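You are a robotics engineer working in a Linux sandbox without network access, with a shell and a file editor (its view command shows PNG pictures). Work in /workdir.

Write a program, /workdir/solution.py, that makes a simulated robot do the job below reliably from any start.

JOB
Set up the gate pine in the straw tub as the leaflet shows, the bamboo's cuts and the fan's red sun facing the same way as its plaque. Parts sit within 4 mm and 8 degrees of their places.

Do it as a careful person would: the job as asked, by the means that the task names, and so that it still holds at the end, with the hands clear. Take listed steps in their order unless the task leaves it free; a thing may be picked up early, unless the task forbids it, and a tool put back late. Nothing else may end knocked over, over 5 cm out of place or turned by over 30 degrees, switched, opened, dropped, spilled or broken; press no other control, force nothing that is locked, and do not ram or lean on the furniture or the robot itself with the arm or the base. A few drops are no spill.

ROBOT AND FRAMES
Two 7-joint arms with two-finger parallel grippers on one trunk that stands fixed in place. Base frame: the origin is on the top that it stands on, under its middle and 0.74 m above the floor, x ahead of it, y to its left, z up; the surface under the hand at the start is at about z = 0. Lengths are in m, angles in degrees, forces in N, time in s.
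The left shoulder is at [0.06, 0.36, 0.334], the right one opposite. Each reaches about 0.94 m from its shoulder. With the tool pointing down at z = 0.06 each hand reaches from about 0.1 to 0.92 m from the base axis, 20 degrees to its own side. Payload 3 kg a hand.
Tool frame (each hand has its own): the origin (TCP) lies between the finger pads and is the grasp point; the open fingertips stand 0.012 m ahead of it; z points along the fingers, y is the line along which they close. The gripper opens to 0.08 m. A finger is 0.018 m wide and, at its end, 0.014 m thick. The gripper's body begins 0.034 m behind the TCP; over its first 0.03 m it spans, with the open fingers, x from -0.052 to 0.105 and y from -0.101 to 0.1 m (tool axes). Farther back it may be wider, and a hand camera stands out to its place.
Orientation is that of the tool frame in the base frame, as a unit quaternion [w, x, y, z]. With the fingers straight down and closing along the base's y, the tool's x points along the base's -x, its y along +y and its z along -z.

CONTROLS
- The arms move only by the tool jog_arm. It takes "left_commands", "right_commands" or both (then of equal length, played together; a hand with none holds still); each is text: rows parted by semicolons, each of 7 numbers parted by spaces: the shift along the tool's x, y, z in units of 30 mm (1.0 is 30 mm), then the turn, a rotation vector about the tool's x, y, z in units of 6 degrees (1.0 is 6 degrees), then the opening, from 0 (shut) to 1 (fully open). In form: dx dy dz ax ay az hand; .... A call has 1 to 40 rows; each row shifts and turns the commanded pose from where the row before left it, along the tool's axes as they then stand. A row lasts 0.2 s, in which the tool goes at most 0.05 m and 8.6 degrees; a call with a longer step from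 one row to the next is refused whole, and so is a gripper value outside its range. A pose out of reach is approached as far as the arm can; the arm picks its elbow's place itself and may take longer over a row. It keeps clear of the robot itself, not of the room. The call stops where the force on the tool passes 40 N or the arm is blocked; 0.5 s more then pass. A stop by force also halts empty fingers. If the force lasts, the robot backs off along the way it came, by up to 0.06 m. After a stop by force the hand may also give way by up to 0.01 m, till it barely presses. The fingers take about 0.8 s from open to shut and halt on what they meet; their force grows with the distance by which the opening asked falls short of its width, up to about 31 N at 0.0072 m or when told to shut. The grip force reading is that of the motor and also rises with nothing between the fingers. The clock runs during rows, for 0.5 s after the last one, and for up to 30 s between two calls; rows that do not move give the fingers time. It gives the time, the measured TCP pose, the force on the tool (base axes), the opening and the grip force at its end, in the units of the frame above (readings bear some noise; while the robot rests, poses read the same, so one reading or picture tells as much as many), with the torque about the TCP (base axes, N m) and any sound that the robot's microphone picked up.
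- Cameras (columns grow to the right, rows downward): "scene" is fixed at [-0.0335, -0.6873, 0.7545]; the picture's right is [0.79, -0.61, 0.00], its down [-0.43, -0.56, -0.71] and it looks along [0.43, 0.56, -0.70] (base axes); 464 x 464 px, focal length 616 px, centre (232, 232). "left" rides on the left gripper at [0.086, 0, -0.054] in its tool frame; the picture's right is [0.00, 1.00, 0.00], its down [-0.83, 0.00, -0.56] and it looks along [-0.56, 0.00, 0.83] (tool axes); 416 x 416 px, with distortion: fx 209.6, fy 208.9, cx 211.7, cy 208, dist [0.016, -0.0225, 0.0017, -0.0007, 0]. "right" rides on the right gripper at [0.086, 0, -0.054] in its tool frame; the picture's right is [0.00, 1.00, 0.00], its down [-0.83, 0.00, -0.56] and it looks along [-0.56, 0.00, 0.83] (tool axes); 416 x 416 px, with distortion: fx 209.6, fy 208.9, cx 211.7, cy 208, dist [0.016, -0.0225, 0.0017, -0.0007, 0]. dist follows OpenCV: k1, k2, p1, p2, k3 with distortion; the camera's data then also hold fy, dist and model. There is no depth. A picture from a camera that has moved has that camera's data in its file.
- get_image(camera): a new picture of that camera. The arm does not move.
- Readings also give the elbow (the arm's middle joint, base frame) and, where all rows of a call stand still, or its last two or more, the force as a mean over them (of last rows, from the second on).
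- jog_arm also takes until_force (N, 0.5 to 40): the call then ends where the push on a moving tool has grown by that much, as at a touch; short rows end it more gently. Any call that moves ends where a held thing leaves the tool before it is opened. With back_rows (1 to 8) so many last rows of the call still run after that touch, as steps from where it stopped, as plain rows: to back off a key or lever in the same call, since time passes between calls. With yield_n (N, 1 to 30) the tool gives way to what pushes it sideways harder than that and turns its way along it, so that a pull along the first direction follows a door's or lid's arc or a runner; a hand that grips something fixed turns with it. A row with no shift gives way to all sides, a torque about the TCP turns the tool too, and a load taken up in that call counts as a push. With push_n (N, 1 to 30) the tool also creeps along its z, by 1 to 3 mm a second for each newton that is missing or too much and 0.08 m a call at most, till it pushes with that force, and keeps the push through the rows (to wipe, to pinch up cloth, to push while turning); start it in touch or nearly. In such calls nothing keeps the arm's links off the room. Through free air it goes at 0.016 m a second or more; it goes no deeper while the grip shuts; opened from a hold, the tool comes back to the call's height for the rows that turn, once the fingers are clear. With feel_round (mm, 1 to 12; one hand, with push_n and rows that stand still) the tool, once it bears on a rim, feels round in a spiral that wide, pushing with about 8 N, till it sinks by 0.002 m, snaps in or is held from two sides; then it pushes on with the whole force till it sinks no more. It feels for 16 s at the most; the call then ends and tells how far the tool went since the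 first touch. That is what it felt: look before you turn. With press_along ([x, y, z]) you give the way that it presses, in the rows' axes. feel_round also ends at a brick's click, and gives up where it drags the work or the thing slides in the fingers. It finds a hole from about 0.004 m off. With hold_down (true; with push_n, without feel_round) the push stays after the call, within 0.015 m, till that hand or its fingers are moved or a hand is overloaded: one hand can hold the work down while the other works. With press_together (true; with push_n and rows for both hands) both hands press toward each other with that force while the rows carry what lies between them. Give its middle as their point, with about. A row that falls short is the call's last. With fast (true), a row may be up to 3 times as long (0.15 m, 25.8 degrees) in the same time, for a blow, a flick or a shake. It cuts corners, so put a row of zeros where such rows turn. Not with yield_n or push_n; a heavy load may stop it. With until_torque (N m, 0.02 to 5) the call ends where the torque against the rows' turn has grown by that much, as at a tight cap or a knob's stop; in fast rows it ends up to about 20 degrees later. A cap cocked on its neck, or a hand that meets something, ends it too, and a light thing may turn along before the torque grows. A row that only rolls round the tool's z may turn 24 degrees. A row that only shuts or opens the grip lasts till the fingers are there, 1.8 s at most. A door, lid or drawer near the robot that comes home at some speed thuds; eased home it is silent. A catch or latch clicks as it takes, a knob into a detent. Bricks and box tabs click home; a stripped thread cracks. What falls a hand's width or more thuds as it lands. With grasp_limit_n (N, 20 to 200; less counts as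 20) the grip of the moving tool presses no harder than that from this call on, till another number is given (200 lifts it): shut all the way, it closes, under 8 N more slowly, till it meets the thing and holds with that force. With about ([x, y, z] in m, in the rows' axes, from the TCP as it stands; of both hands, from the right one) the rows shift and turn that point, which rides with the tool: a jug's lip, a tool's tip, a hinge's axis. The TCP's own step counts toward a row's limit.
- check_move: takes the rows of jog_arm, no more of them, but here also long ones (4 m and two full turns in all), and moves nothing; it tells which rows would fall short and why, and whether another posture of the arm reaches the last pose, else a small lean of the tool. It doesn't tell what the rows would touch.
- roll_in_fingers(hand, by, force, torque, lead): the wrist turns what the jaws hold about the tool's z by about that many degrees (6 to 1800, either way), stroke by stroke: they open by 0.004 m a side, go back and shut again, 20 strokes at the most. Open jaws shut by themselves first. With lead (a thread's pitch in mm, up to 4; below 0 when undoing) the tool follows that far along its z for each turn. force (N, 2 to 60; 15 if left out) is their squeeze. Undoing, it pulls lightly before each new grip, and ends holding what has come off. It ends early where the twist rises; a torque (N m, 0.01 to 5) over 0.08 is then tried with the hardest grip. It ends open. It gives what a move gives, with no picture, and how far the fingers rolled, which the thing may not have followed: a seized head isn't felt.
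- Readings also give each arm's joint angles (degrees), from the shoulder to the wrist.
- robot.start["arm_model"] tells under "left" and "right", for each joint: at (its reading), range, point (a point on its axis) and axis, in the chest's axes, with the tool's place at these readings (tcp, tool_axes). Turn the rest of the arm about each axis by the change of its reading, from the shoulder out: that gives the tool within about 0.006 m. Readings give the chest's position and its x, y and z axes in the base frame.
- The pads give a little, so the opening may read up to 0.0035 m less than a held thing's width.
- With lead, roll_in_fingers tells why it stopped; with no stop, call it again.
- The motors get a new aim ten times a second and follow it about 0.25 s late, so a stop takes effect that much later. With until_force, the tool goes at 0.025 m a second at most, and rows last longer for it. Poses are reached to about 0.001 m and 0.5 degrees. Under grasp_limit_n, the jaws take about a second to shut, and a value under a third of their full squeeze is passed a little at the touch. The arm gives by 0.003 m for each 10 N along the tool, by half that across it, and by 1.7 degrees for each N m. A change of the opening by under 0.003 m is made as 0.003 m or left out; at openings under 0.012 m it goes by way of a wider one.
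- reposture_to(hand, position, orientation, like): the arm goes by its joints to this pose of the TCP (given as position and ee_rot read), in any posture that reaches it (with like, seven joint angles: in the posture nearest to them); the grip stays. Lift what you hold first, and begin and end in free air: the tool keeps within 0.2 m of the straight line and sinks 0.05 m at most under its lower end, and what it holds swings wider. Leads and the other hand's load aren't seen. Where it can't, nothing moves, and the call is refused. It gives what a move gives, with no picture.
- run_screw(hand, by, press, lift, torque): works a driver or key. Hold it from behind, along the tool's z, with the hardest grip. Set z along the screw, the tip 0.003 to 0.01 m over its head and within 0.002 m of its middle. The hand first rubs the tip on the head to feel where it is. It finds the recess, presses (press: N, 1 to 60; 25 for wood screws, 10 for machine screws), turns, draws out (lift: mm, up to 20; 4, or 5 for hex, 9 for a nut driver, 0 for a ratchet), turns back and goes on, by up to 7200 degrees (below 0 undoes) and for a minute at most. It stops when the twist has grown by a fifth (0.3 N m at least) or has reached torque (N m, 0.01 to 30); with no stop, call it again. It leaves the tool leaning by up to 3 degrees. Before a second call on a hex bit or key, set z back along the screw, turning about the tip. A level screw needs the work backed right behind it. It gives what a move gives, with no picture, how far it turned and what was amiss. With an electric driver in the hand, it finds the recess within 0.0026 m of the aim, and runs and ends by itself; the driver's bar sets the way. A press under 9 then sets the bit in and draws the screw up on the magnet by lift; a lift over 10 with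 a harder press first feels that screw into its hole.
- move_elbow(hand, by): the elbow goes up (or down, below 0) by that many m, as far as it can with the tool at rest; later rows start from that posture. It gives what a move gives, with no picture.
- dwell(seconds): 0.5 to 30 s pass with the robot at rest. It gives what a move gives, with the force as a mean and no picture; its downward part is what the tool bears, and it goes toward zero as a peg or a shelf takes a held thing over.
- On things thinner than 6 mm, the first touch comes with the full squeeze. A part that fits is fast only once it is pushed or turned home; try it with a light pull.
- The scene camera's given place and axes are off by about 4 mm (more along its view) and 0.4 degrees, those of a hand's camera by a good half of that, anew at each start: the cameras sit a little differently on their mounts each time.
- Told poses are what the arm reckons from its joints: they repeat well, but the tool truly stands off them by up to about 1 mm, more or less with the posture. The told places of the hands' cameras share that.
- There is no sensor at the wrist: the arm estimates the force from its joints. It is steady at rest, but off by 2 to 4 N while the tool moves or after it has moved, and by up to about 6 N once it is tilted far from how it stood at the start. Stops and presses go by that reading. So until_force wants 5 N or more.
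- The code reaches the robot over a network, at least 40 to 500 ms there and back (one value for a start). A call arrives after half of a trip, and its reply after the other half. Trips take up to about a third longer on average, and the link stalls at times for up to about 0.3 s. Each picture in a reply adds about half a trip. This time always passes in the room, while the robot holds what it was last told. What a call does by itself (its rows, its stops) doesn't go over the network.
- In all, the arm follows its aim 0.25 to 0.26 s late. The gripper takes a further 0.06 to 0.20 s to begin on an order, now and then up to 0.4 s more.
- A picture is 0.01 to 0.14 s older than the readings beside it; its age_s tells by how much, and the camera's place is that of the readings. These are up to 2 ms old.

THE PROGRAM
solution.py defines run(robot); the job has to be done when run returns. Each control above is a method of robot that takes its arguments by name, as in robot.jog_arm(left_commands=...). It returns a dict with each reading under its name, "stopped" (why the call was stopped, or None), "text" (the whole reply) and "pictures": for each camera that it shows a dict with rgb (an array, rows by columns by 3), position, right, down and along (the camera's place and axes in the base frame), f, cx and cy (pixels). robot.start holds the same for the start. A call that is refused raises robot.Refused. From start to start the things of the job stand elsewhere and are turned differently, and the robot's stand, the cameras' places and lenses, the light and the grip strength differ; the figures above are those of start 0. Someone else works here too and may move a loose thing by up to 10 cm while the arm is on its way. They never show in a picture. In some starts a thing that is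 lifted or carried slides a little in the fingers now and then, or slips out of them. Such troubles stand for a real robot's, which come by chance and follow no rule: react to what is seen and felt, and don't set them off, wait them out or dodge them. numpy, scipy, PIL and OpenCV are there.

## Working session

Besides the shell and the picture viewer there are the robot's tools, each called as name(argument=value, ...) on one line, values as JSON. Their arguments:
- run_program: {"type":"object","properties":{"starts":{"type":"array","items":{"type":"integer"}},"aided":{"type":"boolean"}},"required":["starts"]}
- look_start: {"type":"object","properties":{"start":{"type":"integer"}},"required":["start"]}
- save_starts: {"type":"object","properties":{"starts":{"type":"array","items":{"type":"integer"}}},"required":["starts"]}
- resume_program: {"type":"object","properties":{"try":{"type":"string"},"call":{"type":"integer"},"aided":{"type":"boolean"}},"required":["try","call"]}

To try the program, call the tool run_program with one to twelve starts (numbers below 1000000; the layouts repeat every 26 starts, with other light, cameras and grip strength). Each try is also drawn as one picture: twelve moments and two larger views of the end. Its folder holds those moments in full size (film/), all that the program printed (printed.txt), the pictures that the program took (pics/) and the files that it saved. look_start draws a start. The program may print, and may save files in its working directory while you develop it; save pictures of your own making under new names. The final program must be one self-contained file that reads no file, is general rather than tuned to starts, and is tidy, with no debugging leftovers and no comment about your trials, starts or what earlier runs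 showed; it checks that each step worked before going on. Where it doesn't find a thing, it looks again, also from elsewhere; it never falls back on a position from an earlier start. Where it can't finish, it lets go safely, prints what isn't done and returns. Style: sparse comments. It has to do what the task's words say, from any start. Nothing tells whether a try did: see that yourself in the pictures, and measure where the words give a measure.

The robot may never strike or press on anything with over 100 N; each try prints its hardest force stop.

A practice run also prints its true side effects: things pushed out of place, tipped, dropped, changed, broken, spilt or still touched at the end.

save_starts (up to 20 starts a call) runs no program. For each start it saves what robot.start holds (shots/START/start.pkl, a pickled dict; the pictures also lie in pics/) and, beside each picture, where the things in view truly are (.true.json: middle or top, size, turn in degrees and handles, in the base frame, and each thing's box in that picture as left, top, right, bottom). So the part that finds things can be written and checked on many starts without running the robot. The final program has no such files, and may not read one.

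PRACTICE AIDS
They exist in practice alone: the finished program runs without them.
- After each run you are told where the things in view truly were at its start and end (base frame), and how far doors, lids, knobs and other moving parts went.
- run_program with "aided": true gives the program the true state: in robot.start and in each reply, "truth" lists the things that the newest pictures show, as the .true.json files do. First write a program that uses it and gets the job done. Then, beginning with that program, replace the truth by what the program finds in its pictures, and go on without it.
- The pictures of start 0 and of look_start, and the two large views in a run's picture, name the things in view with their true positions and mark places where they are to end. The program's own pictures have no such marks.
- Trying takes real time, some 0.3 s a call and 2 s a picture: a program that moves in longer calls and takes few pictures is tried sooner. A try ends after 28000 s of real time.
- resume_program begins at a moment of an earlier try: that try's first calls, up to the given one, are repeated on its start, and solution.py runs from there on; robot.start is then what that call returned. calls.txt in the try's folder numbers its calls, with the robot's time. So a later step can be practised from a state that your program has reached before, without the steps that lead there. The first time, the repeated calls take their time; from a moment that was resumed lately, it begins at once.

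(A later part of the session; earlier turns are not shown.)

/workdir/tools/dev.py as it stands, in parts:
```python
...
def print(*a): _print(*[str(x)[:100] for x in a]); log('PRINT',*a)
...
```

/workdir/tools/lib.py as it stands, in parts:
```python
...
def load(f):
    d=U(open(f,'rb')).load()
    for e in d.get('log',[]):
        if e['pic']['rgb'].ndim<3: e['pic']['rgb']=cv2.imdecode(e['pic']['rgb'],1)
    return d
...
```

```bash
cd /workdir; cat src/f_grasp.py
```

```text
# ---------------------------------------------------------------- planning grips

TURN_ANGLES = np.arange(0, 360, 10) * DEG
TURNS = spin(TURN_ANGLES)
APPROACH, RETREAT, HOVER = 0.065, 0.035, 0.015
GAPE, LOOSE = 0.014, 0.008
HANDOVER_PRICE, DROP_PRICE = 3.0, 60.0
RING_TILT = 20 * DEG

# Tool poses in the part's frame, by style and by turn about the part's axis.
Grips = namedtuple("Grips", "poses width cost")
Way = namedtuple("Way", "arm grip width start track price")


def reaching(point, lean, roll, short, tilt=0):
    """The tool pose that stops short of the point, leaning from straight above towards +x."""
    return back(pose(point, rot(1, (lean + 180) * DEG) @ rot(2, roll * DEG) @ rot(1, tilt * DEG)), short)


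def grip_styles(part):
    """Rows of: pose, width between the fingers, cost for each turn."""
    def style(point, lean, roll, short, width, cost=0.0, tilt=0):
        return reaching(point, lean, roll, short, tilt), width, cost + 0 * TURN_ANGLES

    kind = part.kind
    if kind == "ring":
        for lean, roll, tilt in product((0, 90), (90, -90), (-20, 0, 20)):
            yield style(RING_RADIUS * X, lean, roll, 0.004 if lean else 0.0075, 2 * ROPE_RADIUS, abs(tilt) / 20, tilt)
    elif kind in POLES:
        whole = POLES[kind]
        heights = np.r_[whole - 0.031, np.arange(whole - CUT_HEIGHT, 0.02, -0.022)]
        for height, lean, roll in product(heights, (25, 38, 50, 64, 77, 90, 110), (0, 180)):
            reach = whole - CUT_HEIGHT / 2 * (1 + abs(np.cos(TURN_ANGLES))) - height
            cost = np.where(reach > 0.002, 0.4 * (reach < 0.008), np.inf)
            yield style(height * Z, lean, roll, 0.004 * (lean > 60), 2 * POLE_RADIUS, cost)
    else:
        for height, lean, roll in product(np.arange(part.stem - 0.01, 0.009, -0.012), range(60, 136, 15), (0, 180)):
            yield style(height * Z, lean, roll, 0.003, 2 * STEM_RADIUS, 0.2)
            if height < 0.03 or height > part.stem - 0.02 or kind == "fan":
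                yield style(height * Z, lean, roll, 0.0075, 2 * STEM_RADIUS, 1.0)
    if kind == "fan":
        flat = np.where(abs(np.sin(TURN_ANGLES)) < 0.01, 0, np.inf)
        for lean, roll, short in product(range(0, 91, 15), (0, 180), (0.003, 0.014)):
            yield style((FAN_LENGTH - 0.016) * Z, lean, roll, short, BLADE, flat if lean > 40 or short < 0.01 else np.inf)
    if kind in SPRIGS:
        stem, whole, radius = SPRIGS[kind]
        middle, half = (stem + whole) / 2 * Z, (whole - stem) / 2
        for lean, roll in product((15, 30, 42, 54, 66, 78, 90, 110), (0, 180)):
            yield style(middle, lean, roll, 0.002, 2 * radius, 0.6)
        for skew, roll, tilt in product((-58, -44, -28, 28, 44, 58), (0, 180), (0, 13, 26)):
            extra = max(half - radius, 0) * abs(np.sin(skew * DEG))
            yield style(middle, 90, roll + skew, 0.002, 2 * (radius + extra), 1.5 + 200 * extra, tilt)


def all_grips(part):
    poses, width, cost = map(np.array, zip(*grip_styles(part)))
    poses, width = TURNS @ poses[:, None], np.repeat(width[:, None], len(TURNS), 1)
    cost[hand_gap(poses, width + LOOSE, part.shape) < 0.0025] = np.inf
    keep = np.isfinite(cost).any(1)
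    return Grips(poses[keep], width[keep], cost[keep])


def pinch(room):
    """The price of having little room."""
    return np.where(room > 0.002, 5 * np.maximum(1 - room / 0.014, 0) ** 2, np.inf)


def crowding(grips, grip, width):
    """The price of having one hand at each of the grips while the other has the given one."""
    live = np.isfinite(grips.cost)
    poses, widths = grips.poses[live], grips.width[live] + GAPE
    room = np.min([hand_gap(back(poses, by), widths, moved(back(grip, own), hand_solids(width + GAPE)))
                   for by, own in ((0, 0), (0.025, 0), (0, 0.025))], axis=0)
    apart = angle_between(poses[:, :3, 2], grip[:3, 2])
    price = np.full(live.shape, np.inf)
    price[live] = pinch(room) + np.maximum(110 * DEG - apart, 0)
    return price


def any_turn(price, part):
    return np.broadcast_to(price.min(1, keepdims=True), price.shape) if part.round else price


def cheapest(price, count):
    """Indices of some cheap grips that are not much alike."""
    price = price.copy()
    for _ in range(count):
        style, turn = np.unravel_index(price.argmin(), price.shape)
        if np.isinf(price[style, turn]):
            break
        yield style, turn
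        price[style, np.cos(TURN_ANGLES - TURN_ANGLES[turn])[:price.shape[1]] > 0.8] += 2
        price[style, turn] = np.inf
        price[max(style - 4, 0):style + 5] += 0.4


class Options:
    """One track of straight tool moves for each grip; tracks are priced roughly and checked on demand."""

    def __init__(self, arm, grips, tracks, gapes, solids, body):
        self.arm, self.grips, self.gapes, self.solids = arm, grips, gapes, solids
        self.tracks = tracks.reshape(len(tracks), -1, 4, 4)
        self.ways = {}
        live = np.flatnonzero(np.isfinite(grips.cost))
        room = np.full(len(live), 0.05)
        for step in np.argsort(self.tracks[:, 0, 2, 3]):
            tools, widths = self.tracks[step, live], grips.width.flat[live] + gapes[step]
            ends = 0.01 if step in (0, len(tracks) - 1) else 0
            room = np.minimum(room, hand_gap(tools, widths, solids[1:] + arm.base) - ends)
            good = (room > 0.002) & (hand_gap(tools, widths, solids[:1]) > 0.0002)
            live, room = live[good], room[good]
        self.cost = np.full(grips.cost.size, np.inf)
        berth = hand_gap(self.tracks[[0, len(tracks) // 2]][:, live], grips.width.flat[live], body).min(0)
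        self.cost[live] = grips.cost.flat[live] + pinch(room) + 90 * np.maximum(0.04 - berth, 0)
        q, index = arm.postures(self.tracks[len(tracks) // 2, live], 20 * DEG)
        price = np.full(grips.cost.size, np.inf)
        np.minimum.at(price, live[index], self.posture_cost(q, arm.link_room(q, solids)))
        self.price = (price + self.cost).reshape(grips.cost.shape)

    def posture_cost(self, q, room):
        return self.arm.price(q) + np.where(room > 0.012, 100 * np.maximum(0.035 - room, 0), np.inf)

    def way(self, index):
        """The checked way for a grip, or None; its price is put right."""
        k = np.ravel_multi_index(index, self.price.shape)
        if k not in self.ways:
            arm, track, width = self.arm, self.tracks[:, k], self.grips.width[index]
            hand = hand_balls(width + GAPE)
            q = now = arm.postures(track[:1])[0]
            price = np.zeros(len(q))
            for step in range(len(track)):
                if not len(q):
                    break
                path, good = arm.follow(now, between(track[max(step - 1, 0)], track[step], 0.025, 8 * DEG))
                now = path[-1]
                room = np.minimum(arm.link_room(now, self.solids), arm.own_room(now, hand))
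                price = np.maximum(price, self.posture_cost(now, room))
                q, now, price = (v[good & np.isfinite(price)] for v in (q, now, price))
            self.price[index] = total = price.min(initial=np.inf) + self.cost[k]
            self.ways[k] = Way(arm, self.grips.poses[index], width, q[price.argmin()], track, total) if len(q) else None
        return self.ways[k]

    def best(self, extra=0.0):
        """Index of the cheapest grip that holds up, or None."""
        for _ in range(200):
            total = self.price + extra
            index = np.unravel_index(total.argmin(), total.shape)
            if np.isinf(total[index]):
                break
            known = np.ravel_multi_index(index, total.shape) in self.ways
            if self.way(index) and known:
                return index
        return None

    def best_way(self):
        index = self.best()
        return None if index is None else self.way(index)


class Planner(Watcher):
    def options(self, arm, part, grips, tracks, gapes):
        return Options(arm, grips, np.array(tracks), gapes, self.obstacles(arm, [part], REST), self.body)

    def pick_options(self, arm, part, grips):
        tools = part.pose @ grips.poses
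        upright = part.pose[2, 2] > 0.9 and part.kind != "ring"
        rise = part.pose[:3, 2] * 0.06 if upright else 0.07 * Z
        level = abs(tools[..., 2, 2:3]) < 0.7
        first = shifted(back(tools, np.where(level[..., 0], RETREAT + 0.01, APPROACH)), level * 0.03 * Z)
        tracks = first, back(tools, RETREAT), back(tools, 0.015), tools, shifted(tools, rise / 2), shifted(tools, rise)
        return self.options(arm, part, grips, tracks, [GAPE] * 4 + [0] * 2)

    def seat(self, part):
        return self.tub.pose @ pose(HOLES[part.hole] - part.depth * Z)

    def place_options(self, arm, part, grips):
        """The ring goes down over the poles and ends tipped, since one finger is under it."""
        solids, seat = self.obstacles(arm, [part], REST), self.seat(part)
        seated = level = seat @ grips.poses
        if part.kind == "ring":
            tips = to_matrix(RING_TILT * np.cross(unit(place(grips.poses) * [1, 1, 0]), Z))
            seated = seat @ pose(RING_RADIUS * np.sin(RING_TILT) * Z, tips) @ grips.poses
            above = shifted(level, axes(seat) @ [0, 0.006, max(POLES.values()) - HOLE_DEPTH + HOVER])
            aside = shifted(above, 0.025 * Z)
        else:
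            above = shifted(level, (HOLE_DEPTH + HOVER) * Z)
            aside = shifted(above, axes(seat) @ (0.022 * unit(HOLES[part.hole] * [1, 1, 0]) + 0.025 * Z))
        live, drop = np.isfinite(grips.cost), np.zeros(grips.cost.shape)
        heights = np.arange(0, 0.021, 0.005)
        room = np.array([hand_gap(shifted(seated[live], h * Z), grips.width[live] + LOOSE, solids) for h in heights])
        drop[live] = heights[(DROP_PRICE * heights[:, None] + pinch(room)).argmin(0)]
        tools = shifted(seated, drop[..., None] * Z)
        turn = to_vector(axes(tools) @ flip(axes(above)))
        down = [pose(place(above) + t * (place(tools) - place(above)), to_matrix(t * turn) @ axes(above)) for t in (0, 0.33, 0.66)]
        out = -tools[..., :3, 2]
        out = np.where(place(grips.poses)[..., 2:] > part.stem, unit(out + 1.5 * Z), out)
        away = [shifted(tools, out * by) for by in (0, 0.015, RETREAT)]
        tracks = aside, *down, *away, shifted(away[-1], 0.025 * Z)
        return self.options(arm, part, grips._replace(cost=grips.cost + DROP_PRICE * drop), tracks, [0] * 4 + [LOOSE] * 4)

    def worth(self, part, grips, places, arm, relays):
        """For each grip of the arm, the price of placing the part from it with so many handovers at most."""
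        for _ in range(4):
            for index in list(cheapest(places[arm].price, 5)):
                places[arm].way(index)
        price = places[arm].price
        if relays:
            onward = self.worth(part, grips, places, self.other(arm), relays - 1)
            for index in cheapest(onward[:, :1] if part.round else onward, 6):
                relay = crowding(grips, grips.poses[index], grips.width[index]) + onward[index]
                price = np.minimum(price, relay + HANDOVER_PRICE + grips.cost)
        return any_turn(price, part)

    def plan_pick(self, part):
        """The pick that leads to the part's place most easily, and the whole price."""
        grips = all_grips(part)
        picks = {arm: self.pick_options(arm, part, grips) for arm in self.arms}
        places = {arm: self.place_options(arm, part, grips) for arm in self.arms}
        best = None, np.inf
        for relays, arm in itertools.product(range(3), self.arms):
            if best[1] < 2 + HANDOVER_PRICE * relays:
                break
            worth = self.worth(part, grips, places, arm, relays)
            for _ in range(40):
                index = picks[arm].best(worth)
                if index is None or relays:
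                    break
                before = worth[index]
                places[arm].way((index[0], places[arm].price[index[0]].argmin()) if part.round else index)
                worth = any_turn(places[arm].price, part).copy()
                if worth[index] <= before:
                    break
            if index is not None and picks[arm].price[index] + worth[index] < best[1]:
                best = picks[arm].way(index), picks[arm].price[index] + worth[index]
        return best

    def plan_place(self, arm):
        poses = (TURNS if arm.held.round else TURNS[:1]) @ arm.grip[None, None]
        grips = Grips(poses, np.full(poses.shape[:2], arm.span), np.zeros(poses.shape[:2]))
        return self.place_options(arm, arm.held, grips).best_way()

    def plan_put_down(self, arm, n=3000):
        """A way to lay the held part on a free spot of the table."""
        part, (yaw, tilt, roll) = arm.held, RNG.uniform(-np.pi, np.pi, (3, n))
        R = rot(2, yaw) @ rot(0, (part.kind != "ring") * np.pi / 2 + tilt / 7) @ rot(2, roll)
        poses, balls = pose(RNG.uniform((0.2, -0.5, 0), (0.55, 0.5, 0), (n, 3)), R) @ pose(-part.token), balls_of(part.shape)
        heights = apply(poses, balls[:, :3])[..., 2] - balls[:, 3]
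        poses = shifted(poses, (0.002 - heights.min(-1, keepdims=True)) * Z)
        cost = np.where(gap(poses, balls, self.obstacles(arm, [part], REST)[1:]) > 0.04, 40 * np.ptp(heights, axis=-1), np.inf)
        tools = poses[None] @ arm.grip
        tracks = shifted(tools, 0.06 * Z), tools, back(tools, 0.02), shifted(back(tools, RETREAT), 0.03 * Z)
        grips = Grips(np.broadcast_to(arm.grip, tools.shape), np.full((1, n), arm.span), cost[None])
        return self.options(arm, part, grips, tracks, [0] + [GAPE] * 3).best_way()

    def plan_nudge(self, ring):
        """A way to push the ring towards its place with the tips of the shut fingers."""
        off, outward = (place(ring.pose) - place(self.seat(ring))) * [1, 1, 0], TURNS[:, :3, 0]
        push = outward @ off
        touches = np.array([pose(0.0035 * rot(1, (lean - 90) * DEG) @ Z) @ reaching(RING_RADIUS * X, lean, roll, ROPE_RADIUS + 0.0125)
                            for lean, roll in product((48, 58, 68, 77), (0, 180))])
        tools = pose(place(self.seat(ring)) + off + 0.001 * Z) @ TURNS @ touches[:, None]
        cost = np.where(push > 0.5 * length(off), 1500 * length(off - push[:, None] * outward), np.inf) + np.zeros((len(tools), 1))
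        near = shifted(tools, 0.006 * outward)
        far = shifted(back(near, RETREAT), 0.02 * Z)
        tracks = far, near, shifted(tools, -push[:, None] * outward), near, far
        ways = [self.options(arm, ring, Grips(tools, np.zeros(cost.shape), cost), tracks, [0] * 5).best_way() for arm in self.arms]
        return min(filter(None, ways), key=lambda way: way.price, default=None)

    def plan_handover(self, giver):
        """The giver's posture and the taker's way for passing the part on towards its place."""
        part, taker = giver.held, self.other(giver)
        grips = all_grips(part)
        places = {arm: self.place_options(arm, part, grips) for arm in self.arms}
        crowded = crowding(grips, giver.grip, giver.span)
        for relays in range(3):
            price = crowded + self.worth(part, grips, places, taker, relays)
            for index in cheapest(price, 8):
                last = (index[0], places[taker].price[index[0]].argmin()) if part.round else index
                found = (relays or places[taker].way(last)) and self.meeting(giver, taker, grips.poses[index])
                if found:
                    return found[0], Way(taker, grips.poses[index], grips.width[index], found[1], None, price[index])
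        return None, None

    def meeting(self, giver, taker, taking):
        """Postures of both arms, in free air, from which the taker can close in on its grip."""
        grip = giver.grip
        across = unit(grip[:3, 2] - taking[:3, 2])
        level = unit(np.cross(across, np.eye(3)[np.argmin(abs(across))]))
        x, z, swing, yaw = product((0.36, 0.48), (0.4, 0.48), range(0, 360, 20), (-30, 0, 30)).T
        R = rot(2, (yaw + 90 * giver.side - 90) * DEG) @ rot(1, swing * DEG) \
            @ np.array([np.cross(across, level), across, level])
        where = pose(np.c_[x, 0 * x, z], R) @ pose(-(place(grip) + place(taking)) / 2)
        hand, best = hand_balls(0.05), []
        for arm, tools in ((giver, where @ grip), (taker, back(where @ taking, APPROACH))):
            solids = self.surroundings([giver.held]) + self.other(arm).base
            q, index = arm.postures(tools, 20 * DEG)
            price = arm.price(q)
            price[(gap(tools, hand, solids)[index] < 0.04) | (arm.link_room(q, solids) < 0.04)] = np.inf
            least, posture = np.full(len(tools), np.inf), np.zeros((len(tools), 7))
            order = np.argsort(-price)
            least[index[order]], posture[index[order]] = price[order], q[order]
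            best.append((least, posture))
        total = best[0][0] + best[1][0]
        for k in np.argsort(total)[:12]:
            if np.isinf(total[k]):
                break
            give, take = best[0][1][k], best[1][1][k]
            path, near = taker.follow(take, between(back(where[k] @ taking, APPROACH), where[k] @ taking, 0.025, 1))
            away = giver.follow(give, between(where[k] @ grip, back(where[k] @ grip, APPROACH), 0.025, 1))[1]
            apart = min(taker.link_room(path, giver.solids(give)).min(), giver.link_room(give, taker.solids(path[-1])))
            if near and away and min(apart, giver.own_room(give, hand), taker.own_room(take, hand)) > 0.025:
                return give, take
        return None
```

```bash
cd /workdir; cat src/g_job.py; cat tools/dev.py tools/truth.py tools/off.py tools/lib.py tools/only_survey.py; cat /tmp/t13.py
```

```text
# ---------------------------------------------------------------- the job

class Job(Planner):
    def take(self, part, way, track):
        """Closes in along the track and grips."""
        arm = way.arm
        self.glide(arm, track, step=0.005, until_force=12)
        self.set_fingers(arm, 0)
        narrowest = min(way.width, 2 * SPRIGS[part.kind][2]) if part.kind in SPRIGS else way.width
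        if not max(0.88 * narrowest - 0.005, EMPTY + PADS) < arm.width + PADS < 1.12 * way.width + 0.005:
            arm.failed.append(arm.q)
            self.set_fingers(arm, way.width + GAPE)
            self.jog(arm, track[-2::-1])
            raise Trouble(f"the {part.kind} was not between the fingers")
        arm.held, arm.grip, arm.span = part, inverse(part.pose) @ arm.tool, arm.width + PADS

    def release(self, arm, gape, track):
        """Opens the fingers and leaves along the track, taken from where the hand stands."""
        arm.held = None
        self.set_fingers(arm, arm.span + gape)
        self.glide(arm, arm.tool @ inverse(track[0]) @ track[1:], step=0.005)

    def fetch(self, part):
        way = self.plan_pick(part)[0]
        if way is None:
            raise Trouble(f"no grip for the {part.kind}")
        arm = way.arm
        self.rest(self.other(arm))
        self.set_fingers(arm, way.width + GAPE)
        self.approach(way, part)
        self.take(part, way, way.track[:4])
        self.glide(arm, way.track[4:], step=0.008)

    def approach(self, way, part):
        self.travel(way.arm, way.start)
        try:
            self.confirm(way.arm, part)
        except Trouble:
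            way.arm.failed.append(way.start)
            raise

    def hand_over(self, giver, posture, way):
        """Passes the part on, unless it turns out to sit otherwise in the hand than was planned for."""
        part, taker = giver.held, way.arm
        self.travel(giver, posture)
        if self.gauge(giver) > 0.006:
            return
        track = back(part.pose @ way.grip, np.array([APPROACH, 0.02, 0]))
        self.set_fingers(taker, way.width + GAPE)
        start = self.nearest_posture(taker, track[:1], margin=0.012, like=way.start)[0]
        if start is None:
            taker.failed.append(way.start)
            raise Trouble(f"the {taker.name} arm does not reach the {part.kind}")
        self.travel(taker, start)
        if self.slippage(giver) > 0.004:
            return
        self.take(part, way, track)
        self.release(giver, GAPE, back(giver.tool, np.array([0, APPROACH])))

    def insert(self, way):
        """Brings the held part over its place, gauges it there and lowers it; lets go only if it is in."""
        arm, part, tub = way.arm, way.arm.held, self.tub.pose
        stages = inverse(tub) @ way.track @ inverse(arm.grip)
        self.travel(arm, way.start)
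        arm.reserved = [s for q in arm.follow(arm.q, way.track[1:])[0][::2] for s in arm.solids(q)]
        if self.gauge(arm) > 0.008 or departure(self.tub, self.tub.pose, tub) > 0.008:
            return
        track = self.tub.pose @ stages @ arm.grip
        self.glide(arm, track[1:2], step=0.005, until_force=10)
        self.confirm(self.other(arm), self.tub)
        self.jog(arm, [track[1], shifted(track[4], -0.002 * Z)], step=0.005, until_force=8)
        if arm.tool[2, 3] > track[4, 2, 3] + 0.012 or self.slippage(arm) > 0.015:
            arm.failed.append(arm.q)
            self.glide(arm, track[1::-1], step=0.008)
            raise Trouble(f"the {part.kind} did not go in")
        part.pose = self.seat(part)
        self.release(arm, LOOSE, np.array([track[4], *track[4] @ inverse(way.track[4]) @ way.track[5:]]))

    def put_down(self, arm):
        way = self.plan_put_down(arm)
        if way:
            self.travel(arm, way.start)
        goal = way.track[1] if way else shifted(arm.tool, -arm.tool[2, 3] * Z)
        self.jog(arm, [shifted(goal, -0.004 * Z)], step=0.005, until_force=7)
        self.release(arm, GAPE, way.track[1:] if way else back(arm.tool, np.array([0, RETREAT])))

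    def carry_on(self, arm):
        """One step with the held part: into its place, into the other hand, or back onto the table."""
        other = self.other(arm)
        self.rest(other)
        self.snap(other)
        self.search([self.tub])
        way = self.plan_place(arm)
        posture, relay = self.plan_handover(arm) if way is None or way.price > 6 else (None, None)
        if relay and (way is None or relay.price + HANDOVER_PRICE < way.price):
            self.hand_over(arm, posture, relay)
        elif way:
            self.insert(way)
        else:
            self.put_down(arm)

    def nudge(self, ring):
        way = self.plan_nudge(ring)
        if way is None:
            raise Trouble("no way to push the ring")
        self.rest(self.other(way.arm))
        self.set_fingers(way.arm, 0)
        self.approach(way, self.tub)
        self.glide(way.arm, way.track[:2], step=0.005, until_force=10)
        self.jog(way.arm, way.track[2:3], step=0.001, until_force=10)
        self.glide(way.arm, way.track[3:], step=0.005)

    def misfit(self, part):
        """How far the part is off its place, as a share of what will do. A part in its hole has next to no play."""
        T = inverse(self.seat(part)) @ part.pose
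        aside, high = (0.004, 0.007) if part.kind == "ring" else (0.009, 0.022)
        mouth = apply(T, part.depth * Z[None])[0]
        return max(length(mouth[:2]) / aside, abs(T[2, 3]) / high, angle_between(T[:3, 2], Z) / (11 * DEG),
                   0 if part.round else abs(heading(T)) / (8 * DEG))

    def install(self, part, enough=0.55):
        """Works on the part until it is seen in its place; whether it is."""
        for _ in range(20):
            try:
                if self.holder(part):
                    self.carry_on(self.holder(part))
                    continue
                self.locate(part)
                misfit = self.misfit(part)
                if misfit < enough:
                    return True
                if misfit < 1:
                    enough = min(enough + 0.1, 0.9)
                if part.kind == "ring" and misfit < 3 and part.pose[2, 2] > 0.98:
                    self.nudge(part)
                else:
                    self.fetch(part)
            except Trouble as trouble:
                print(trouble)
                if part.lost and part.pose is None or self.tub.lost and self.tub.pose is None:
                    break
            finally:
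                for arm in self.arms:
                    arm.reserved = []
        return False

    def easiest(self, *plans):
        """Of several sequences of two parts with their holes, the one that leaves the hands most room."""
        prices = []
        for (first, first.hole), (second, second.hole) in plans:
            if first.lost or second.lost:
                return plans[0]
            price, stood = self.plan_pick(first)[1], first.pose
            first.pose = self.seat(first)
            prices.append(min(price, 30) + min(self.plan_pick(second)[1], 30))
            first.pose = stood
        return plans[int(np.argmin(prices))]

    def steps(self):
        """The parts with their holes, in the order of the leaflet."""
        def own(*kinds):
            return [(self.the(kind), kind) for kind in kinds]

        yield from own("tall pole")
        yield from self.easiest(own("medium pole", "short pole"), own("short pole", "medium pole"))
        yield from own("ring")
        pines, holes = [t for t in self.things if t.kind == "pine"], ("left pine", "right pine")
        yield from self.easiest(list(zip(pines, holes)), list(zip(pines, holes[::-1])))
        yield from own("fan", "cabbage", "berry")

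    def work(self):
        """Gives the holes whose parts have been seen in place."""
        done = []
        try:
            self.survey()
            for part, part.hole in self.steps():
                if not self.install(part):
                    return done
                done.append(part.hole)
            return [t.hole for t in self.things if t.loose and self.install(t, 0.8)]
        except Trouble as trouble:
            print(trouble)
            return done

    def withdraw(self):
        for arm in sorted(self.arms, key=lambda arm: arm.held is not None) * 2:
            with suppress(Trouble):
                if arm.held:
                    self.put_down(arm)
                self.rest(arm)


def run(robot):
    job = Job(robot)
    done = job.work()
    job.withdraw()
    left = [hole for hole in HOLES if hole not in done]
    print("Not done: " + ", ".join(left) if left else "The gate pine is set up.")


# ================================================================ dev only
import pickle, time
LOG=[]; _print=print
class Spy:
    def __init__(s,r): s.r=r; s.start=r.start; s.Refused=r.Refused; s.f=open('spy.txt','w'); s.n=0; s.now=None; s.truth=merge_truth([],r.start.get('truth')); s.t=0
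    def __getattr__(s,name):
        def call(**k):
            short={a:(v if not isinstance(v,str) or len(v)<60 else '%d rows'%(v.count(';')+1)) for a,v in k.items() if a not in('position','orientation')}
            if 'like' in short: short['like']=np.round(short['like']).astype(int).tolist()
            try: r=getattr(s.r,name)(**k)
            except s.Refused as e: s.f.write(f'- {name} {short} REFUSED {e}\n'); raise
            s.n+=1; h=k.get('hand') or ('left' if 'left_commands' in k else 'right')
            if name=='get_image':
                s.pic=r['pictures'][k['camera']]; s.now=r.get('truth'); more='shot %d'%len(LOG)
                for t in s.now or []:
                    o=[x for x in s.truth if x['name']==t['name']]
                    if o and t['name'] in NAMES and NAMES[t['name']]!=STATE['part'] and min(length(np.array(x['centre'])-t['centre']) for x in o)>.004 and (t['name']!='pine sprig' or len(o)>1):
                        s.f.write(f"## MOVED {t['name']} {o[0]['centre']} {o[0]['yaw']} -> {t['centre']} {t['yaw']} {t['tilt']}\n")
                s.truth=merge_truth(s.truth,s.now)
            else:
                s.t=r['time_s']; more=f"t={r['time_s']} p={r[h+'_position']} q={np.round(r[h+'_joint angles']).astype(int).tolist()} w={r[h+'_gripper_width']} F={r[h+'_force']} {r.get('sound') or ''} {(r['stopped'] or '')[:110]}"
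                more+=' '.join(str(v)[:120] for a,v in r.items() if 'out of reach' in a or 'sound' in a or 'heard' in a)
            s.f.write(f'{s.n} {name} {short} {more}\n'); s.f.flush(); return r
        return call
SPY=[]; STATE={'part':None,'tag':[]}
def log(*a): SPY[0].f.write('## '+' '.join(map(str,a))+'\n'); SPY[0].f.flush()
def print(*a): _print(*[str(x)[:100] for x in a]); log('PRINT',*a)
def err(t,truth=None):
    e=err_vs(t,truth or SPY[0].now or []) if t.pose is not None else None
    return '?' if e is None else f"e{e[0].round(1).tolist()} t{e[1]:.1f} y{e[2]:.1f}"+(' !!!' if length(e[0])>5 or abs(e[1])>4 or abs(e[2])>4 and t.pose[2,2]>.9 else '')
def wrap_method(name,after=None,before=None):
    f=getattr(Job,name)
    def g(self,*a,**k):
        if before: before(self,*a,**k)
        STATE['tag'].append(name); t=time.process_time()
        try: r=f(self,*a,**k)
        finally: STATE['tag'].pop()
        STATE['cpu']=time.process_time()-t
        if after: after(self,r,*a,**k)
        return r
    setattr(Job,name,g)
def _pre_snap(c,arm): STATE['things']=[(t.kind,t.pose,t.lost,[a.name for a in c.arms if a.held is t],t.hole) for t in c.things]
def _snap(c,shot,arm):
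    shot.k=len(LOG); pic=dict(SPY[0].pic); pic['rgb']=cv2.imencode('.png',pic['rgb'])[1]
    LOG.append(dict(tag='/'.join(STATE['tag']),part=STATE['part'],arm=arm.name,pic=pic,truth=list(SPY[0].truth),now=SPY[0].now,tool={a.name:a.tool for a in c.arms},q={a.name:a.q for a in c.arms},width={a.name:a.width for a in c.arms},eye={a.name:a.eye for a in c.arms},things=STATE['things']))
    for t in shot.news: log('NEWS',t.kind,err(t))
wrap_method('snap',_snap,_pre_snap)
_adjust=adjust
def adjust(*a,**k):
    STATE['doubt']=r=_adjust(*a,**k); return r
def _fit(c,r,part,shots):
    d=np.sqrt(np.diag(STATE['doubt'][0]))
    log('fit',part.kind,[s.k for s in shots],'ok' if r else 'NO','q',[round(float(quality(part,[s])),2) for s in shots],'sd',(d[:3]*1000).round(2).tolist(),round(d[5]/DEG,1),err(part),'tub',err(c.tub) if len(STATE['doubt'])>1 else '')
wrap_method('fit',_fit)
wrap_method('find',lambda c,r,t,shots: log('find',t.kind,'LOST' if t.lost else 'q%.2f'%quality(t,shots),place(t.pose).round(3) if t.kind=='corner' and not t.lost else err(t,SPY[0].truth)))
wrap_method('sort_poles',lambda c,r,shots: log('poles',[err(c.the(k),SPY[0].truth) for k in POLES]))
wrap_method('calibrate',lambda c,r: log('calibrated',err(c.tub),[(place(a.eye)*1000).round(1).tolist() for a in c.arms]))
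def _way(w): return w and f"{w.arm.name} price {w.price:.1f} at {np.round(place(w.grip)*1000).tolist()} lean {np.arccos(np.clip(-w.grip[2,2],-1,1))/DEG:.0f} w{w.width*1000:.0f}"
wrap_method('plan_pick',lambda c,r,p: log('plan_pick',p.kind,p.hole,_way(r[0]),'total %.1f'%r[1],'cpu %.0f'%STATE['cpu']))
wrap_method('plan_place',lambda c,r,a: log('plan_place',_way(r)))
wrap_method('plan_handover',lambda c,r,a: log('plan_handover',_way(r[1]),'cpu %.0f'%STATE['cpu']))
wrap_method('plan_nudge',lambda c,r,p: log('plan_nudge',r and (r.arm.name,round(r.price,1)),((place(p.pose)-place(c.seat(p)))*1000).round(1)))
wrap_method('gauge',lambda c,r,a: log('gauge %.1f'%(r*1000)))
wrap_method('slippage',lambda c,r,a: log('slippage %.1f'%(r*1000),err(a.held)))
wrap_method('misfit',lambda c,r,p: r<5 and log('misfit',p.kind,'%.2f'%r,(place(inverse(c.seat(p))@p.pose)*1000).round(1),round(heading(inverse(c.seat(p))@p.pose)/DEG,1)))
def _install(c,p,*a): STATE['part']=p.kind; log('=====',p.kind,p.hole,'t=%.0f'%SPY[0].t)
wrap_method('install',None,_install)
for _n in('locate','confirm','insert','hand_over','nudge','put_down','fetch','overview','survey','carry_on'): wrap_method(_n,None,(lambda n:lambda c,*a:n in('insert','hand_over','nudge','put_down','overview') and log(n))(_n))
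_run=run
def run(robot):
    SPY[:]=[Spy(robot)]; t=time.time()
    try: _run(SPY[0])
    finally:
        log('END real %.0f cpu %.0f pics %d'%(time.time()-t,time.process_time(),len(LOG))); pickle.dump(dict(log=LOG,start=robot.start),open('data.pkl','wb'))
NAMES={'straw tub':'tub','tall bamboo pole':'tall pole','medium bamboo pole':'medium pole','short bamboo pole':'short pole','straw rope ring':'ring','pine sprig':'pine','berry sprig':'berry','ornamental cabbage':'cabbage','gold fan':'fan','leaflet':'leaflet','sprig stand':'sprig stand','pole stand':'pole stand','clay flower pot':'pot','twine ball':'twine'}
def true_pose(t):
    k=NAMES[t['name']]; R=rot(2,t['yaw']*DEG)@rot(0,t['tilt']*DEG); c=np.array(t['centre'],float)
    off={'tub':[0,.003,-.0375],'ring':[0,0,0]}.get(k,[0,0,-t['size'][2]/2])
    return k,pose(c+R@off,R)
def merge_truth(old,new):
    out=list(old)
    for t in new or []:
        if t['name'] not in NAMES: continue
        same=[o for o in out if o['name']==t['name']]
        if t['name']=='pine sprig':
            same=[o for o in same if np.linalg.norm(np.array(o['centre'])-t['centre'])<.03]
        out=[o for o in out if not any(o is s for s in same)]+[t]
    return out
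def err_vs(t,truth):
    """centre error (mm), tilt error, yaw error"""
    best=None
    for x in truth:
        if NAMES.get(x['name'])!=t.kind: continue
        k,T=true_pose(x)
        if t.loose:
            half=0 if k=='ring' else x['size'][2]/2; e=apply(t.pose,half*Z[None])[0]-x['centre']; tl=np.arccos(np.clip(t.pose[2,2],-1,1))/DEG-x['tilt']
            if k=='ring': tl=np.arccos(min(abs(t.pose[2,2]),1))/DEG-min(x['tilt'],180-x['tilt'])
        else: e=place(t.pose)-place(T); tl=0
        yw=0 if t.round or k in('pot','twine') else wrap(heading(t.pose)-x['yaw']*DEG)/DEG
        if 'stand' in k: yw=(yw+90)%180-90
        if best is None or length(e)<length(best[0])/1000: best=(e*1000,tl,yw)
    return best
# exec it: offline replay helpers for runs logged by dev.py
exec(open('/workdir/tools/lib.py').read())
for _f in('e_cell','e_look','f_grasp','g_job'): exec(compile(open(f'/workdir/src/{_f}.py').read(),_f,'exec'))
class Off:
    def __init__(s,run):
        s.dir=glob.glob(f'/workdir/runs/*{run}')[-1]; s.d=load(s.dir+'/data.pkl'); s.start=s.d['start']; s.log=s.d['log']; s.job=Job(s)
        for a in s.job.arms: a.gain=grey_gain(next(e for e in s.log if e['arm']==a.name)['pic']['rgb'])
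    def state(s,k,things=True,eye=True):
        e=s.log[k]; j=s.job
        for a in j.arms:
            a.q,a.tool,a.width=e['q'][a.name],e['tool'][a.name],e['width'][a.name]
            if eye: a.eye=e['eye'][a.name]
            if things: a.held=None
        if things:
            for t,x in zip(j.things,e['things']):
                t.pose,t.lost=x[1],x[2]; t.hole=x[4] if len(x)>4 else None
                for a in j.arms:
                    if a.name in x[3]: a.held,a.grip,a.span=t,inverse(t.pose)@a.tool,a.width+PADS
            if not j.tub.lost: j.unseen=[]
        return j
    def shot(s,k):
        e=s.log[k]; j=s.state(k,False,False); a=j.left if e['arm']=='left' else j.right
        sh=Shot(e['pic'],a,j.body+j.left.solids()+j.right.solids(),j.things); sh.k=k; sh.e=e; sh.news=[]; return sh
def true_of(kind,truth): return [true_pose(x)[1] for x in truth if NAMES.get(x['name'])==kind]
import pickle,glob,sys,time,os
for _f in ['src/a_geom.py','src/b_arm.py','src/c_things.py','tools/truth.py']+(['src/d_vision.py'] if os.path.exists('/workdir/src/d_vision.py') else []): exec(compile(open('/workdir/'+_f).read(),_f,'exec'))
class Any:
    def __init__(s,*a): pass
class U(pickle.Unpickler):
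    def find_class(s,m,n):
        try: return super().find_class(m,n)
        except Exception: return Any
def load(f):
    d=U(open(f,'rb')).load()
    for e in d.get('log',[]):
        if e['pic']['rgb'].ndim<3: e['pic']['rgb']=cv2.imdecode(e['pic']['rgb'],1)
    return d
def mosaic(ims,cols,name):
    h=max(i.shape[0] for i in ims); w=max(i.shape[1] for i in ims); W=np.zeros((h*((len(ims)+cols-1)//cols),w*cols,3),np.uint8)
    for k,i in enumerate(ims): W[k//cols*h:k//cols*h+i.shape[0],k%cols*w:k%cols*w+i.shape[1]]=i
    cv2.imwrite('/workdir/view/'+name+'.png',W[...,::-1])
def shots_of(d,pick=lambda e:True,arms=None,things=()):
    arms=arms or {n:Arm(n,d['start']) for n in('left','right')}
    for n,a in arms.items(): a.gain=grey_gain(next(e for e in d['log'] if e['arm']==n)['pic']['rgb'])
    out=[]
    for k,e in enumerate(d['log']):
        if not pick(e): continue
        for n,a in arms.items():
            if isinstance(e['q'],dict): a.q,a.tool,a.width=e['q'][n],e['tool'][n] if isinstance(e['tool'],dict) else a.frames(e['q'][n])[7],e['width'][n] if isinstance(e['width'],dict) else .08
            elif n==e['arm']: a.q,a.tool,a.width=e['q'],e['tool'],e['width']
            else: a.q=REST
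        a=arms[e['arm']]; o=arms['left' if a.name=='right' else 'right']
        s=Shot(e['pic'],a,a.solids()+a.base+o.base+o.solids()+POST,things); s.e=e; s.k=k; out.append(s)
    return out,arms
def draw(shot,items,scale=2,crop=None,edges=False):
    im=cv2.resize(np.clip(255*(shot.rgb/255)**.7,0,255).astype(np.uint8),None,fx=scale,fy=scale,interpolation=cv2.INTER_CUBIC); c=[]
    for t,T,col in items:
        shot.look_for(t); p,o,v=shot.outline(t.marks,T); u,w=shot.pixels(p); c.append(np.c_[u,w])
        for a,b in zip(u[v],w[v]): cv2.circle(im,(int((a+.5)*scale*16-8),int((b+.5)*scale*16-8)),16,col,-1,cv2.LINE_AA,4)
    if crop:
        c=np.clip(c[0],0,416); m=(c.min(0)+c.max(0))/2*scale; h=max(np.ptp(c,axis=0).max()*scale*1.25,60); M=np.array([[crop/h,0,crop/2-m[0]*crop/h],[0,crop/h,crop/2-m[1]*crop/h]]); im=cv2.warpAffine(im,M,(crop,crop),flags=cv2.INTER_AREA)
    return im
def resid(t,s,reach=2):
    c,r,pl,w=find_edges(t,s,reach); seen=apply(inverse(s.camera)@t.pose,c); return c,((seen*pl).sum(-1)+r)*1000,w
DATA=[f for f in sorted(glob.glob('/workdir/runs/01[24]*/data.pkl'))+sorted(glob.glob('/workdir/runs/009*/data.pkl')) if f.split('/')[-2] not in('009_start50','009_start51')]
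def tip(t): return apply(t.pose,np.array([0*Z,t.token]))
def setup(d):
    things=[]; S,arms=shots_of(d,things=things); C=[s for s in S if s.e['tag'] in('cal','tub')]
    tub=Thing('tub',[true_pose(x)[1] for x in C[-1].e['truth'] if x['name']=='straw tub'][0]); adjust([tub],C,(8,4,2,2),list(arms.values())); return S,things,tub
def _work(self):
    self.survey(); return []
Job.work=_work
exec(open('/workdir/tools/off.py').read())
ims=[]
for r in('019_start78','019_start79'):
    o=Off(r); S=[o.shot(k) for k in range(8)]; j=o.state(8); fan=j.the('fan'); T=true_of('fan',o.log[-1]['truth'])[0]; fan.lost=True
    P,sc=seek_standing(fan,S,np.array(j.sockets(fan))); print(sc,quality(fan,S,P),(place(P)-place(T))*1000,wrap(heading(P)-heading(T))/DEG,'true',scores(fan,T[None],S,.003),quality(fan,S,T),[round(quality(fan,[s],T),2) for s in S])
    print((apply(inverse(j.the('sprig stand').pose),place(T)[None])*1000).round())
    ims+=[draw(s,[(fan,T,(0,255,255))],3,300) for s in S[3:]]
mosaic(ims,5,'a')
```

```bash
cd /workdir; cat > /tmp/t14.py <<'E'
import json,glob
for n in range(26):
    T={}
    for f in glob.glob(f'/workdir/shots/{n}/**/*.true.json',recursive=True):
        d=json.load(open(f)); d=d if isinstance(d,list) else d.get('things',d)
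        for t in d: T[(t['name'],tuple(round(x,2) for x in t['centre']))]=t
    s=''
    for (name,c),t in sorted(T.items()):
        if name in('gold fan','tall bamboo pole','straw tub','pine sprig','berry sprig','ornamental cabbage','straw rope ring'): s+=f"{name.split()[-1][:4] if 'sprig' not in name else name[:4]}({c[0]:.2f},{c[1]:.2f},{c[2]:.2f})t{t.get('tilt',0):.0f} "
    print(n,s)
E
python3 /tmp/t14.py; grep "^##" runs/019_start78/spy.txt | cut -c1-200
```

```text
0 berr(0.58,-0.24,0.02)t90 fan(0.36,-0.32,0.07)t0 cabb(0.46,-0.04,0.01)t77 pine(0.34,-0.40,0.02)t90 pine(0.45,-0.17,0.02)t90 tub(0.26,-0.03,0.04)t0 pole(0.37,0.28,0.12)t0 
1 berr(0.46,-0.18,0.02)t90 fan(0.36,-0.22,0.07)t0 cabb(0.12,-0.14,0.01)t77 pine(0.35,-0.33,0.02)t90 pine(0.48,0.02,0.02)t90 ring(0.26,0.39,0.01)t0 tub(0.26,0.10,0.04)t0 pole(0.45,0.35,0.12)t0 
2 berr(0.51,-0.03,0.02)t90 fan(0.36,-0.32,0.07)t0 cabb(0.08,-0.10,0.01)t77 pine(0.04,-0.21,0.02)t90 pine(0.36,-0.44,0.02)t90 ring(0.12,0.20,0.01)t0 tub(0.25,0.01,0.04)t0 pole(0.44,0.17,0.12)t0 
3 berr(0.32,-0.29,0.02)t90 fan(0.36,-0.17,0.07)t0 cabb(0.47,-0.17,0.01)t77 pine(0.14,0.17,0.02)t90 ring(0.26,0.32,0.01)t0 tub(0.42,0.15,0.04)t0 pole(0.44,0.41,0.12)t0 
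4 berr(0.20,-0.39,0.04)t52 fan(0.31,-0.34,0.07)t0 cabb(0.49,-0.27,0.01)t77 pine(0.15,-0.05,0.02)t90 pine(0.46,-0.14,0.02)t90 ring(0.13,0.11,0.01)t0 tub(0.36,0.02,0.04)t0 pole(0.39,0.25,0.12)t0 
5 berr(0.39,-0.12,0.02)t90 fan(0.31,-0.27,0.07)t0 cabb(0.16,-0.09,0.01)t77 pine(0.07,-0.15,0.02)t90 pine(0.39,-0.28,0.02)t90 ring(0.10,0.17,0.01)t0 tub(0.34,0.07,0.04)t0 pole(0.39,0.29,0.12)t0 
6 berr(0.45,-0.15,0.02)t90 fan(0.34,-0.29,0.07)t0 cabb(0.15,-0.15,0.01)t77 pine(0.20,0.08,0.02)t90 pine(0.44,-0.31,0.02)t90 ring(0.14,0.16,0.01)t0 tub(0.38,0.01,0.04)t0 pole(0.37,0.28,0.12)t0 
7 berr(0.23,0.19,0.02)t90 fan(0.36,-0.22,0.07)t0 cabb(0.52,-0.27,0.01)t77 pine(0.11,-0.18,0.02)t90 pine(0.47,0.08,0.02)t90 ring(0.22,0.34,0.01)t0 tub(0.35,0.09,0.04)t0 pole(0.43,0.37,0.12)t0 
8 berr(0.47,-0.28,0.02)t90 fan(0.36,-0.32,0.07)t0 cabb(0.15,-0.07,0.01)t77 pine(0.40,-0.14,0.02)t90 pine(0.47,-0.40,0.02)t90 ring(0.19,0.27,0.01)t0 tub(0.38,0.01,0.04)t0 pole(0.39,0.26,0.12)t0 
9 berr(0.48,0.21,0.02)t90 cabb(0.09,0.15,0.01)t77 pine(0.18,-0.01,0.02)t90 pine(0.18,0.30,0.02)t90 ring(0.32,0.38,0.01)t0 tub(0.34,0.18,0.04)t0 pole(0.46,0.46,0.12)t0 
10 berr(0.17,0.11,0.02)t90 fan(0.36,-0.22,0.07)t0 cabb(0.22,-0.11,0.01)t77 pine(0.21,-0.23,0.02)t90 pine(0.35,-0.32,0.02)t90 ring(0.21,0.27,0.01)t0 tub(0.41,0.07,0.04)t0 pole(0.42,0.33,0.12)t0 
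11 berr(0.13,0.01,0.02)t90 fan(0.40,-0.35,0.07)t0 cabb(0.41,-0.22,0.04)t43 pine(0.16,-0.19,0.02)t90 pine(0.46,-0.14,0.02)t90 ring(0.17,0.18,0.01)t0 tub(0.36,0.02,0.04)t0 pole(0.42,0.23,0.12)t0 
12 berr(0.17,-0.06,0.02)t90 fan(0.43,-0.29,0.07)t0 cabb(0.38,-0.42,0.01)t77 pine(0.19,-0.26,0.02)t90 pine(0.48,-0.01,0.02)t90 ring(0.15,0.15,0.01)t0 tub(0.35,-0.01,0.04)t0 pole(0.34,0.25,0.12)t0 
13 berr(0.15,0.06,0.02)t90 fan(0.36,-0.32,0.07)t0 cabb(0.40,-0.18,0.04)t43 pine(0.50,-0.29,0.02)t90 ring(0.13,0.15,0.01)t0 tub(0.38,0.01,0.04)t0 pole(0.41,0.25,0.12)t0 
14 berr(0.11,-0.20,0.02)t90 fan(0.36,-0.22,0.07)t0 cabb(0.40,-0.09,0.01)t77 pine(0.15,0.04,0.02)t90 pine(0.43,-0.33,0.02)t90 ring(0.19,0.25,0.01)t0 tub(0.38,0.10,0.04)t0 pole(0.37,0.33,0.12)t0 
15 berr(0.14,-0.08,0.02)t90 fan(0.36,-0.22,0.07)t0 cabb(0.52,-0.06,0.01)t77 pine(0.14,-0.17,0.02)t90 pine(0.15,0.06,0.02)t90 ring(0.13,0.20,0.01)t0 tub(0.39,0.11,0.04)t0 pole(0.40,0.35,0.12)t0 
16 berr(0.21,-0.41,0.02)t90 fan(0.46,-0.38,0.07)t0 cabb(0.20,-0.26,0.01)t77 pine(0.18,-0.01,0.02)t90 pine(0.48,-0.09,0.02)t90 ring(0.17,0.15,0.01)t0 tub(0.35,-0.11,0.04)t0 pole(0.43,0.12,0.12)t0 
17 berr(0.25,-0.11,0.02)t90 fan(0.32,-0.33,0.07)t0 cabb(0.42,-0.26,0.01)t77 pine(0.15,-0.10,0.02)t90 pine(0.15,-0.02,0.02)t90 ring(0.16,0.16,0.01)t0 tub(0.38,-0.02,0.04)t0 pole(0.32,0.20,0.12)t0 
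18 berr(0.39,-0.04,0.02)t90 fan(0.35,-0.33,0.07)t0 cabb(0.46,-0.35,0.01)t77 pine(0.42,-0.45,0.02)t90 pine(0.54,-0.21,0.02)t90 ring(0.13,0.16,0.01)t0 tub(0.18,-0.04,0.04)t0 pole(0.37,0.22,0.12)t0 
19 berr(0.16,-0.03,0.02)t90 fan(0.35,-0.32,0.07)t0 cabb(0.44,-0.17,0.01)t77 pine(0.19,-0.22,0.02)t90 pine(0.46,-0.35,0.02)t90 ring(0.14,0.21,0.01)t0 tub(0.38,0.01,0.04)t0 pole(0.32,0.27,0.12)t0 
20 berr(0.39,-0.17,0.02)t90 fan(0.26,-0.27,0.07)t0 cabb(0.43,-0.26,0.01)t77 pine(0.38,0.03,0.02)t90 pine(0.42,-0.06,0.02)t90 ring(0.19,0.27,0.01)t0 tub(0.18,0.04,0.04)t0 pole(0.35,0.32,0.12)t0 
21 fan(0.35,-0.35,0.07)t0 cabb(0.49,-0.38,0.01)t77 pine(0.44,-0.20,0.02)t90 pine(0.45,0.10,0.02)t90 ring(0.18,0.21,0.01)t0 tub(0.35,-0.01,0.04)t0 pole(0.34,0.28,0.12)t0 
22 berr(0.24,-0.07,0.02)t90 fan(0.37,-0.33,0.07)t0 cabb(0.17,-0.06,0.01)t77 pine(0.48,-0.33,0.02)t90 ring(0.21,0.12,0.01)t0 tub(0.42,0.01,0.04)t0 pole(0.37,0.28,0.12)t0 
23 berr(0.48,-0.14,0.02)t90 fan(0.36,-0.22,0.07)t0 cabb(0.49,-0.03,0.01)t77 pine(0.40,-0.10,0.06)t90 tub(0.39,0.12,0.04)t0 pole(0.34,0.38,0.12)t0 
24 berr(-0.01,-0.21,0.02)t90 fan(0.30,-0.35,0.07)t0 cabb(0.24,-0.48,0.01)t77 pine(0.12,-0.13,0.02)t90 pine(0.12,0.05,0.02)t90 ring(0.11,0.17,0.01)t0 tub(0.30,-0.04,0.04)t0 pole(0.28,0.18,0.12)t0 
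25 fan(0.37,-0.44,0.07)t0 cabb(0.20,-0.21,0.01)t77 pine(0.27,-0.48,0.02)t90 pine(0.46,-0.30,0.02)t90 ring(0.14,0.00,0.01)t0 tub(0.40,-0.10,0.04)t0 pole(0.36,0.13,0.12)t0 
## overview
## find tub q0.85 e[-0.3, -0.3, -0.5] t0.0 y-0.0
## find leaflet q0.90 e[2.9, 3.1, -0.5] t0.0 y0.2
## find corner q0.72 [0.8   0.693 0.   ]
## find sprig stand q0.72 e[0.4, -1.7, -0.0] t0.0 y0.1
## find pole stand q0.65 e[2.5, 2.1, -0.0] t0.0 y0.5
## find pot q0.62 e[2.7, 5.3, 0.0] t0.0 y0.0 !!!
## find twine q0.61 e[-0.8, 1.7, -0.0] t0.0 y0.0
## find tall pole q0.55 e[1.8, -0.6, -2.6] t0.4 y4.1 !!!
## find medium pole q0.59 e[2.0, 2.3, -2.7] t1.6 y-3.2
## find short pole q0.60 e[1.3, 2.2, -2.4] t1.1 y4.6 !!!
## find fan q0.32 e[-153.4, 535.0, -34.9] t177.7 y-151.9 !!!
## find ring q0.69 e[1.8, 1.8, -0.8] t13.6 y0.0 !!!
## find pine q0.81 e[1.8, -0.7, -2.0] t2.2 y0.0
## find pine q0.74 e[1.8, -3.8, -6.6] t0.4 y0.0 !!!
## find berry q0.92 e[3.2, -0.2, -1.2] t-0.1 y0.0
## find cabbage q0.73 e[2.4, 3.4, -9.2] t-3.7 y0.0 !!!
## NEWS cabbage e[11.2, -2.4, -9.2] t-3.5 y0.0 !!!
## NEWS fan e[-161.4, 534.3, -34.9] t176.0 y-168.1 !!!
## calibrated e[0.0, -0.4, -0.5] t0.0 y-0.0 [[1.2, 1.4, -1.4], [-2.4, -1.6, 3.6]]
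## PRINT Not done: tall pole, medium pole, short pole, left pine, right pine, fan, cabbage, berry, ring
## END real 80 cpu 48 pics 14
```

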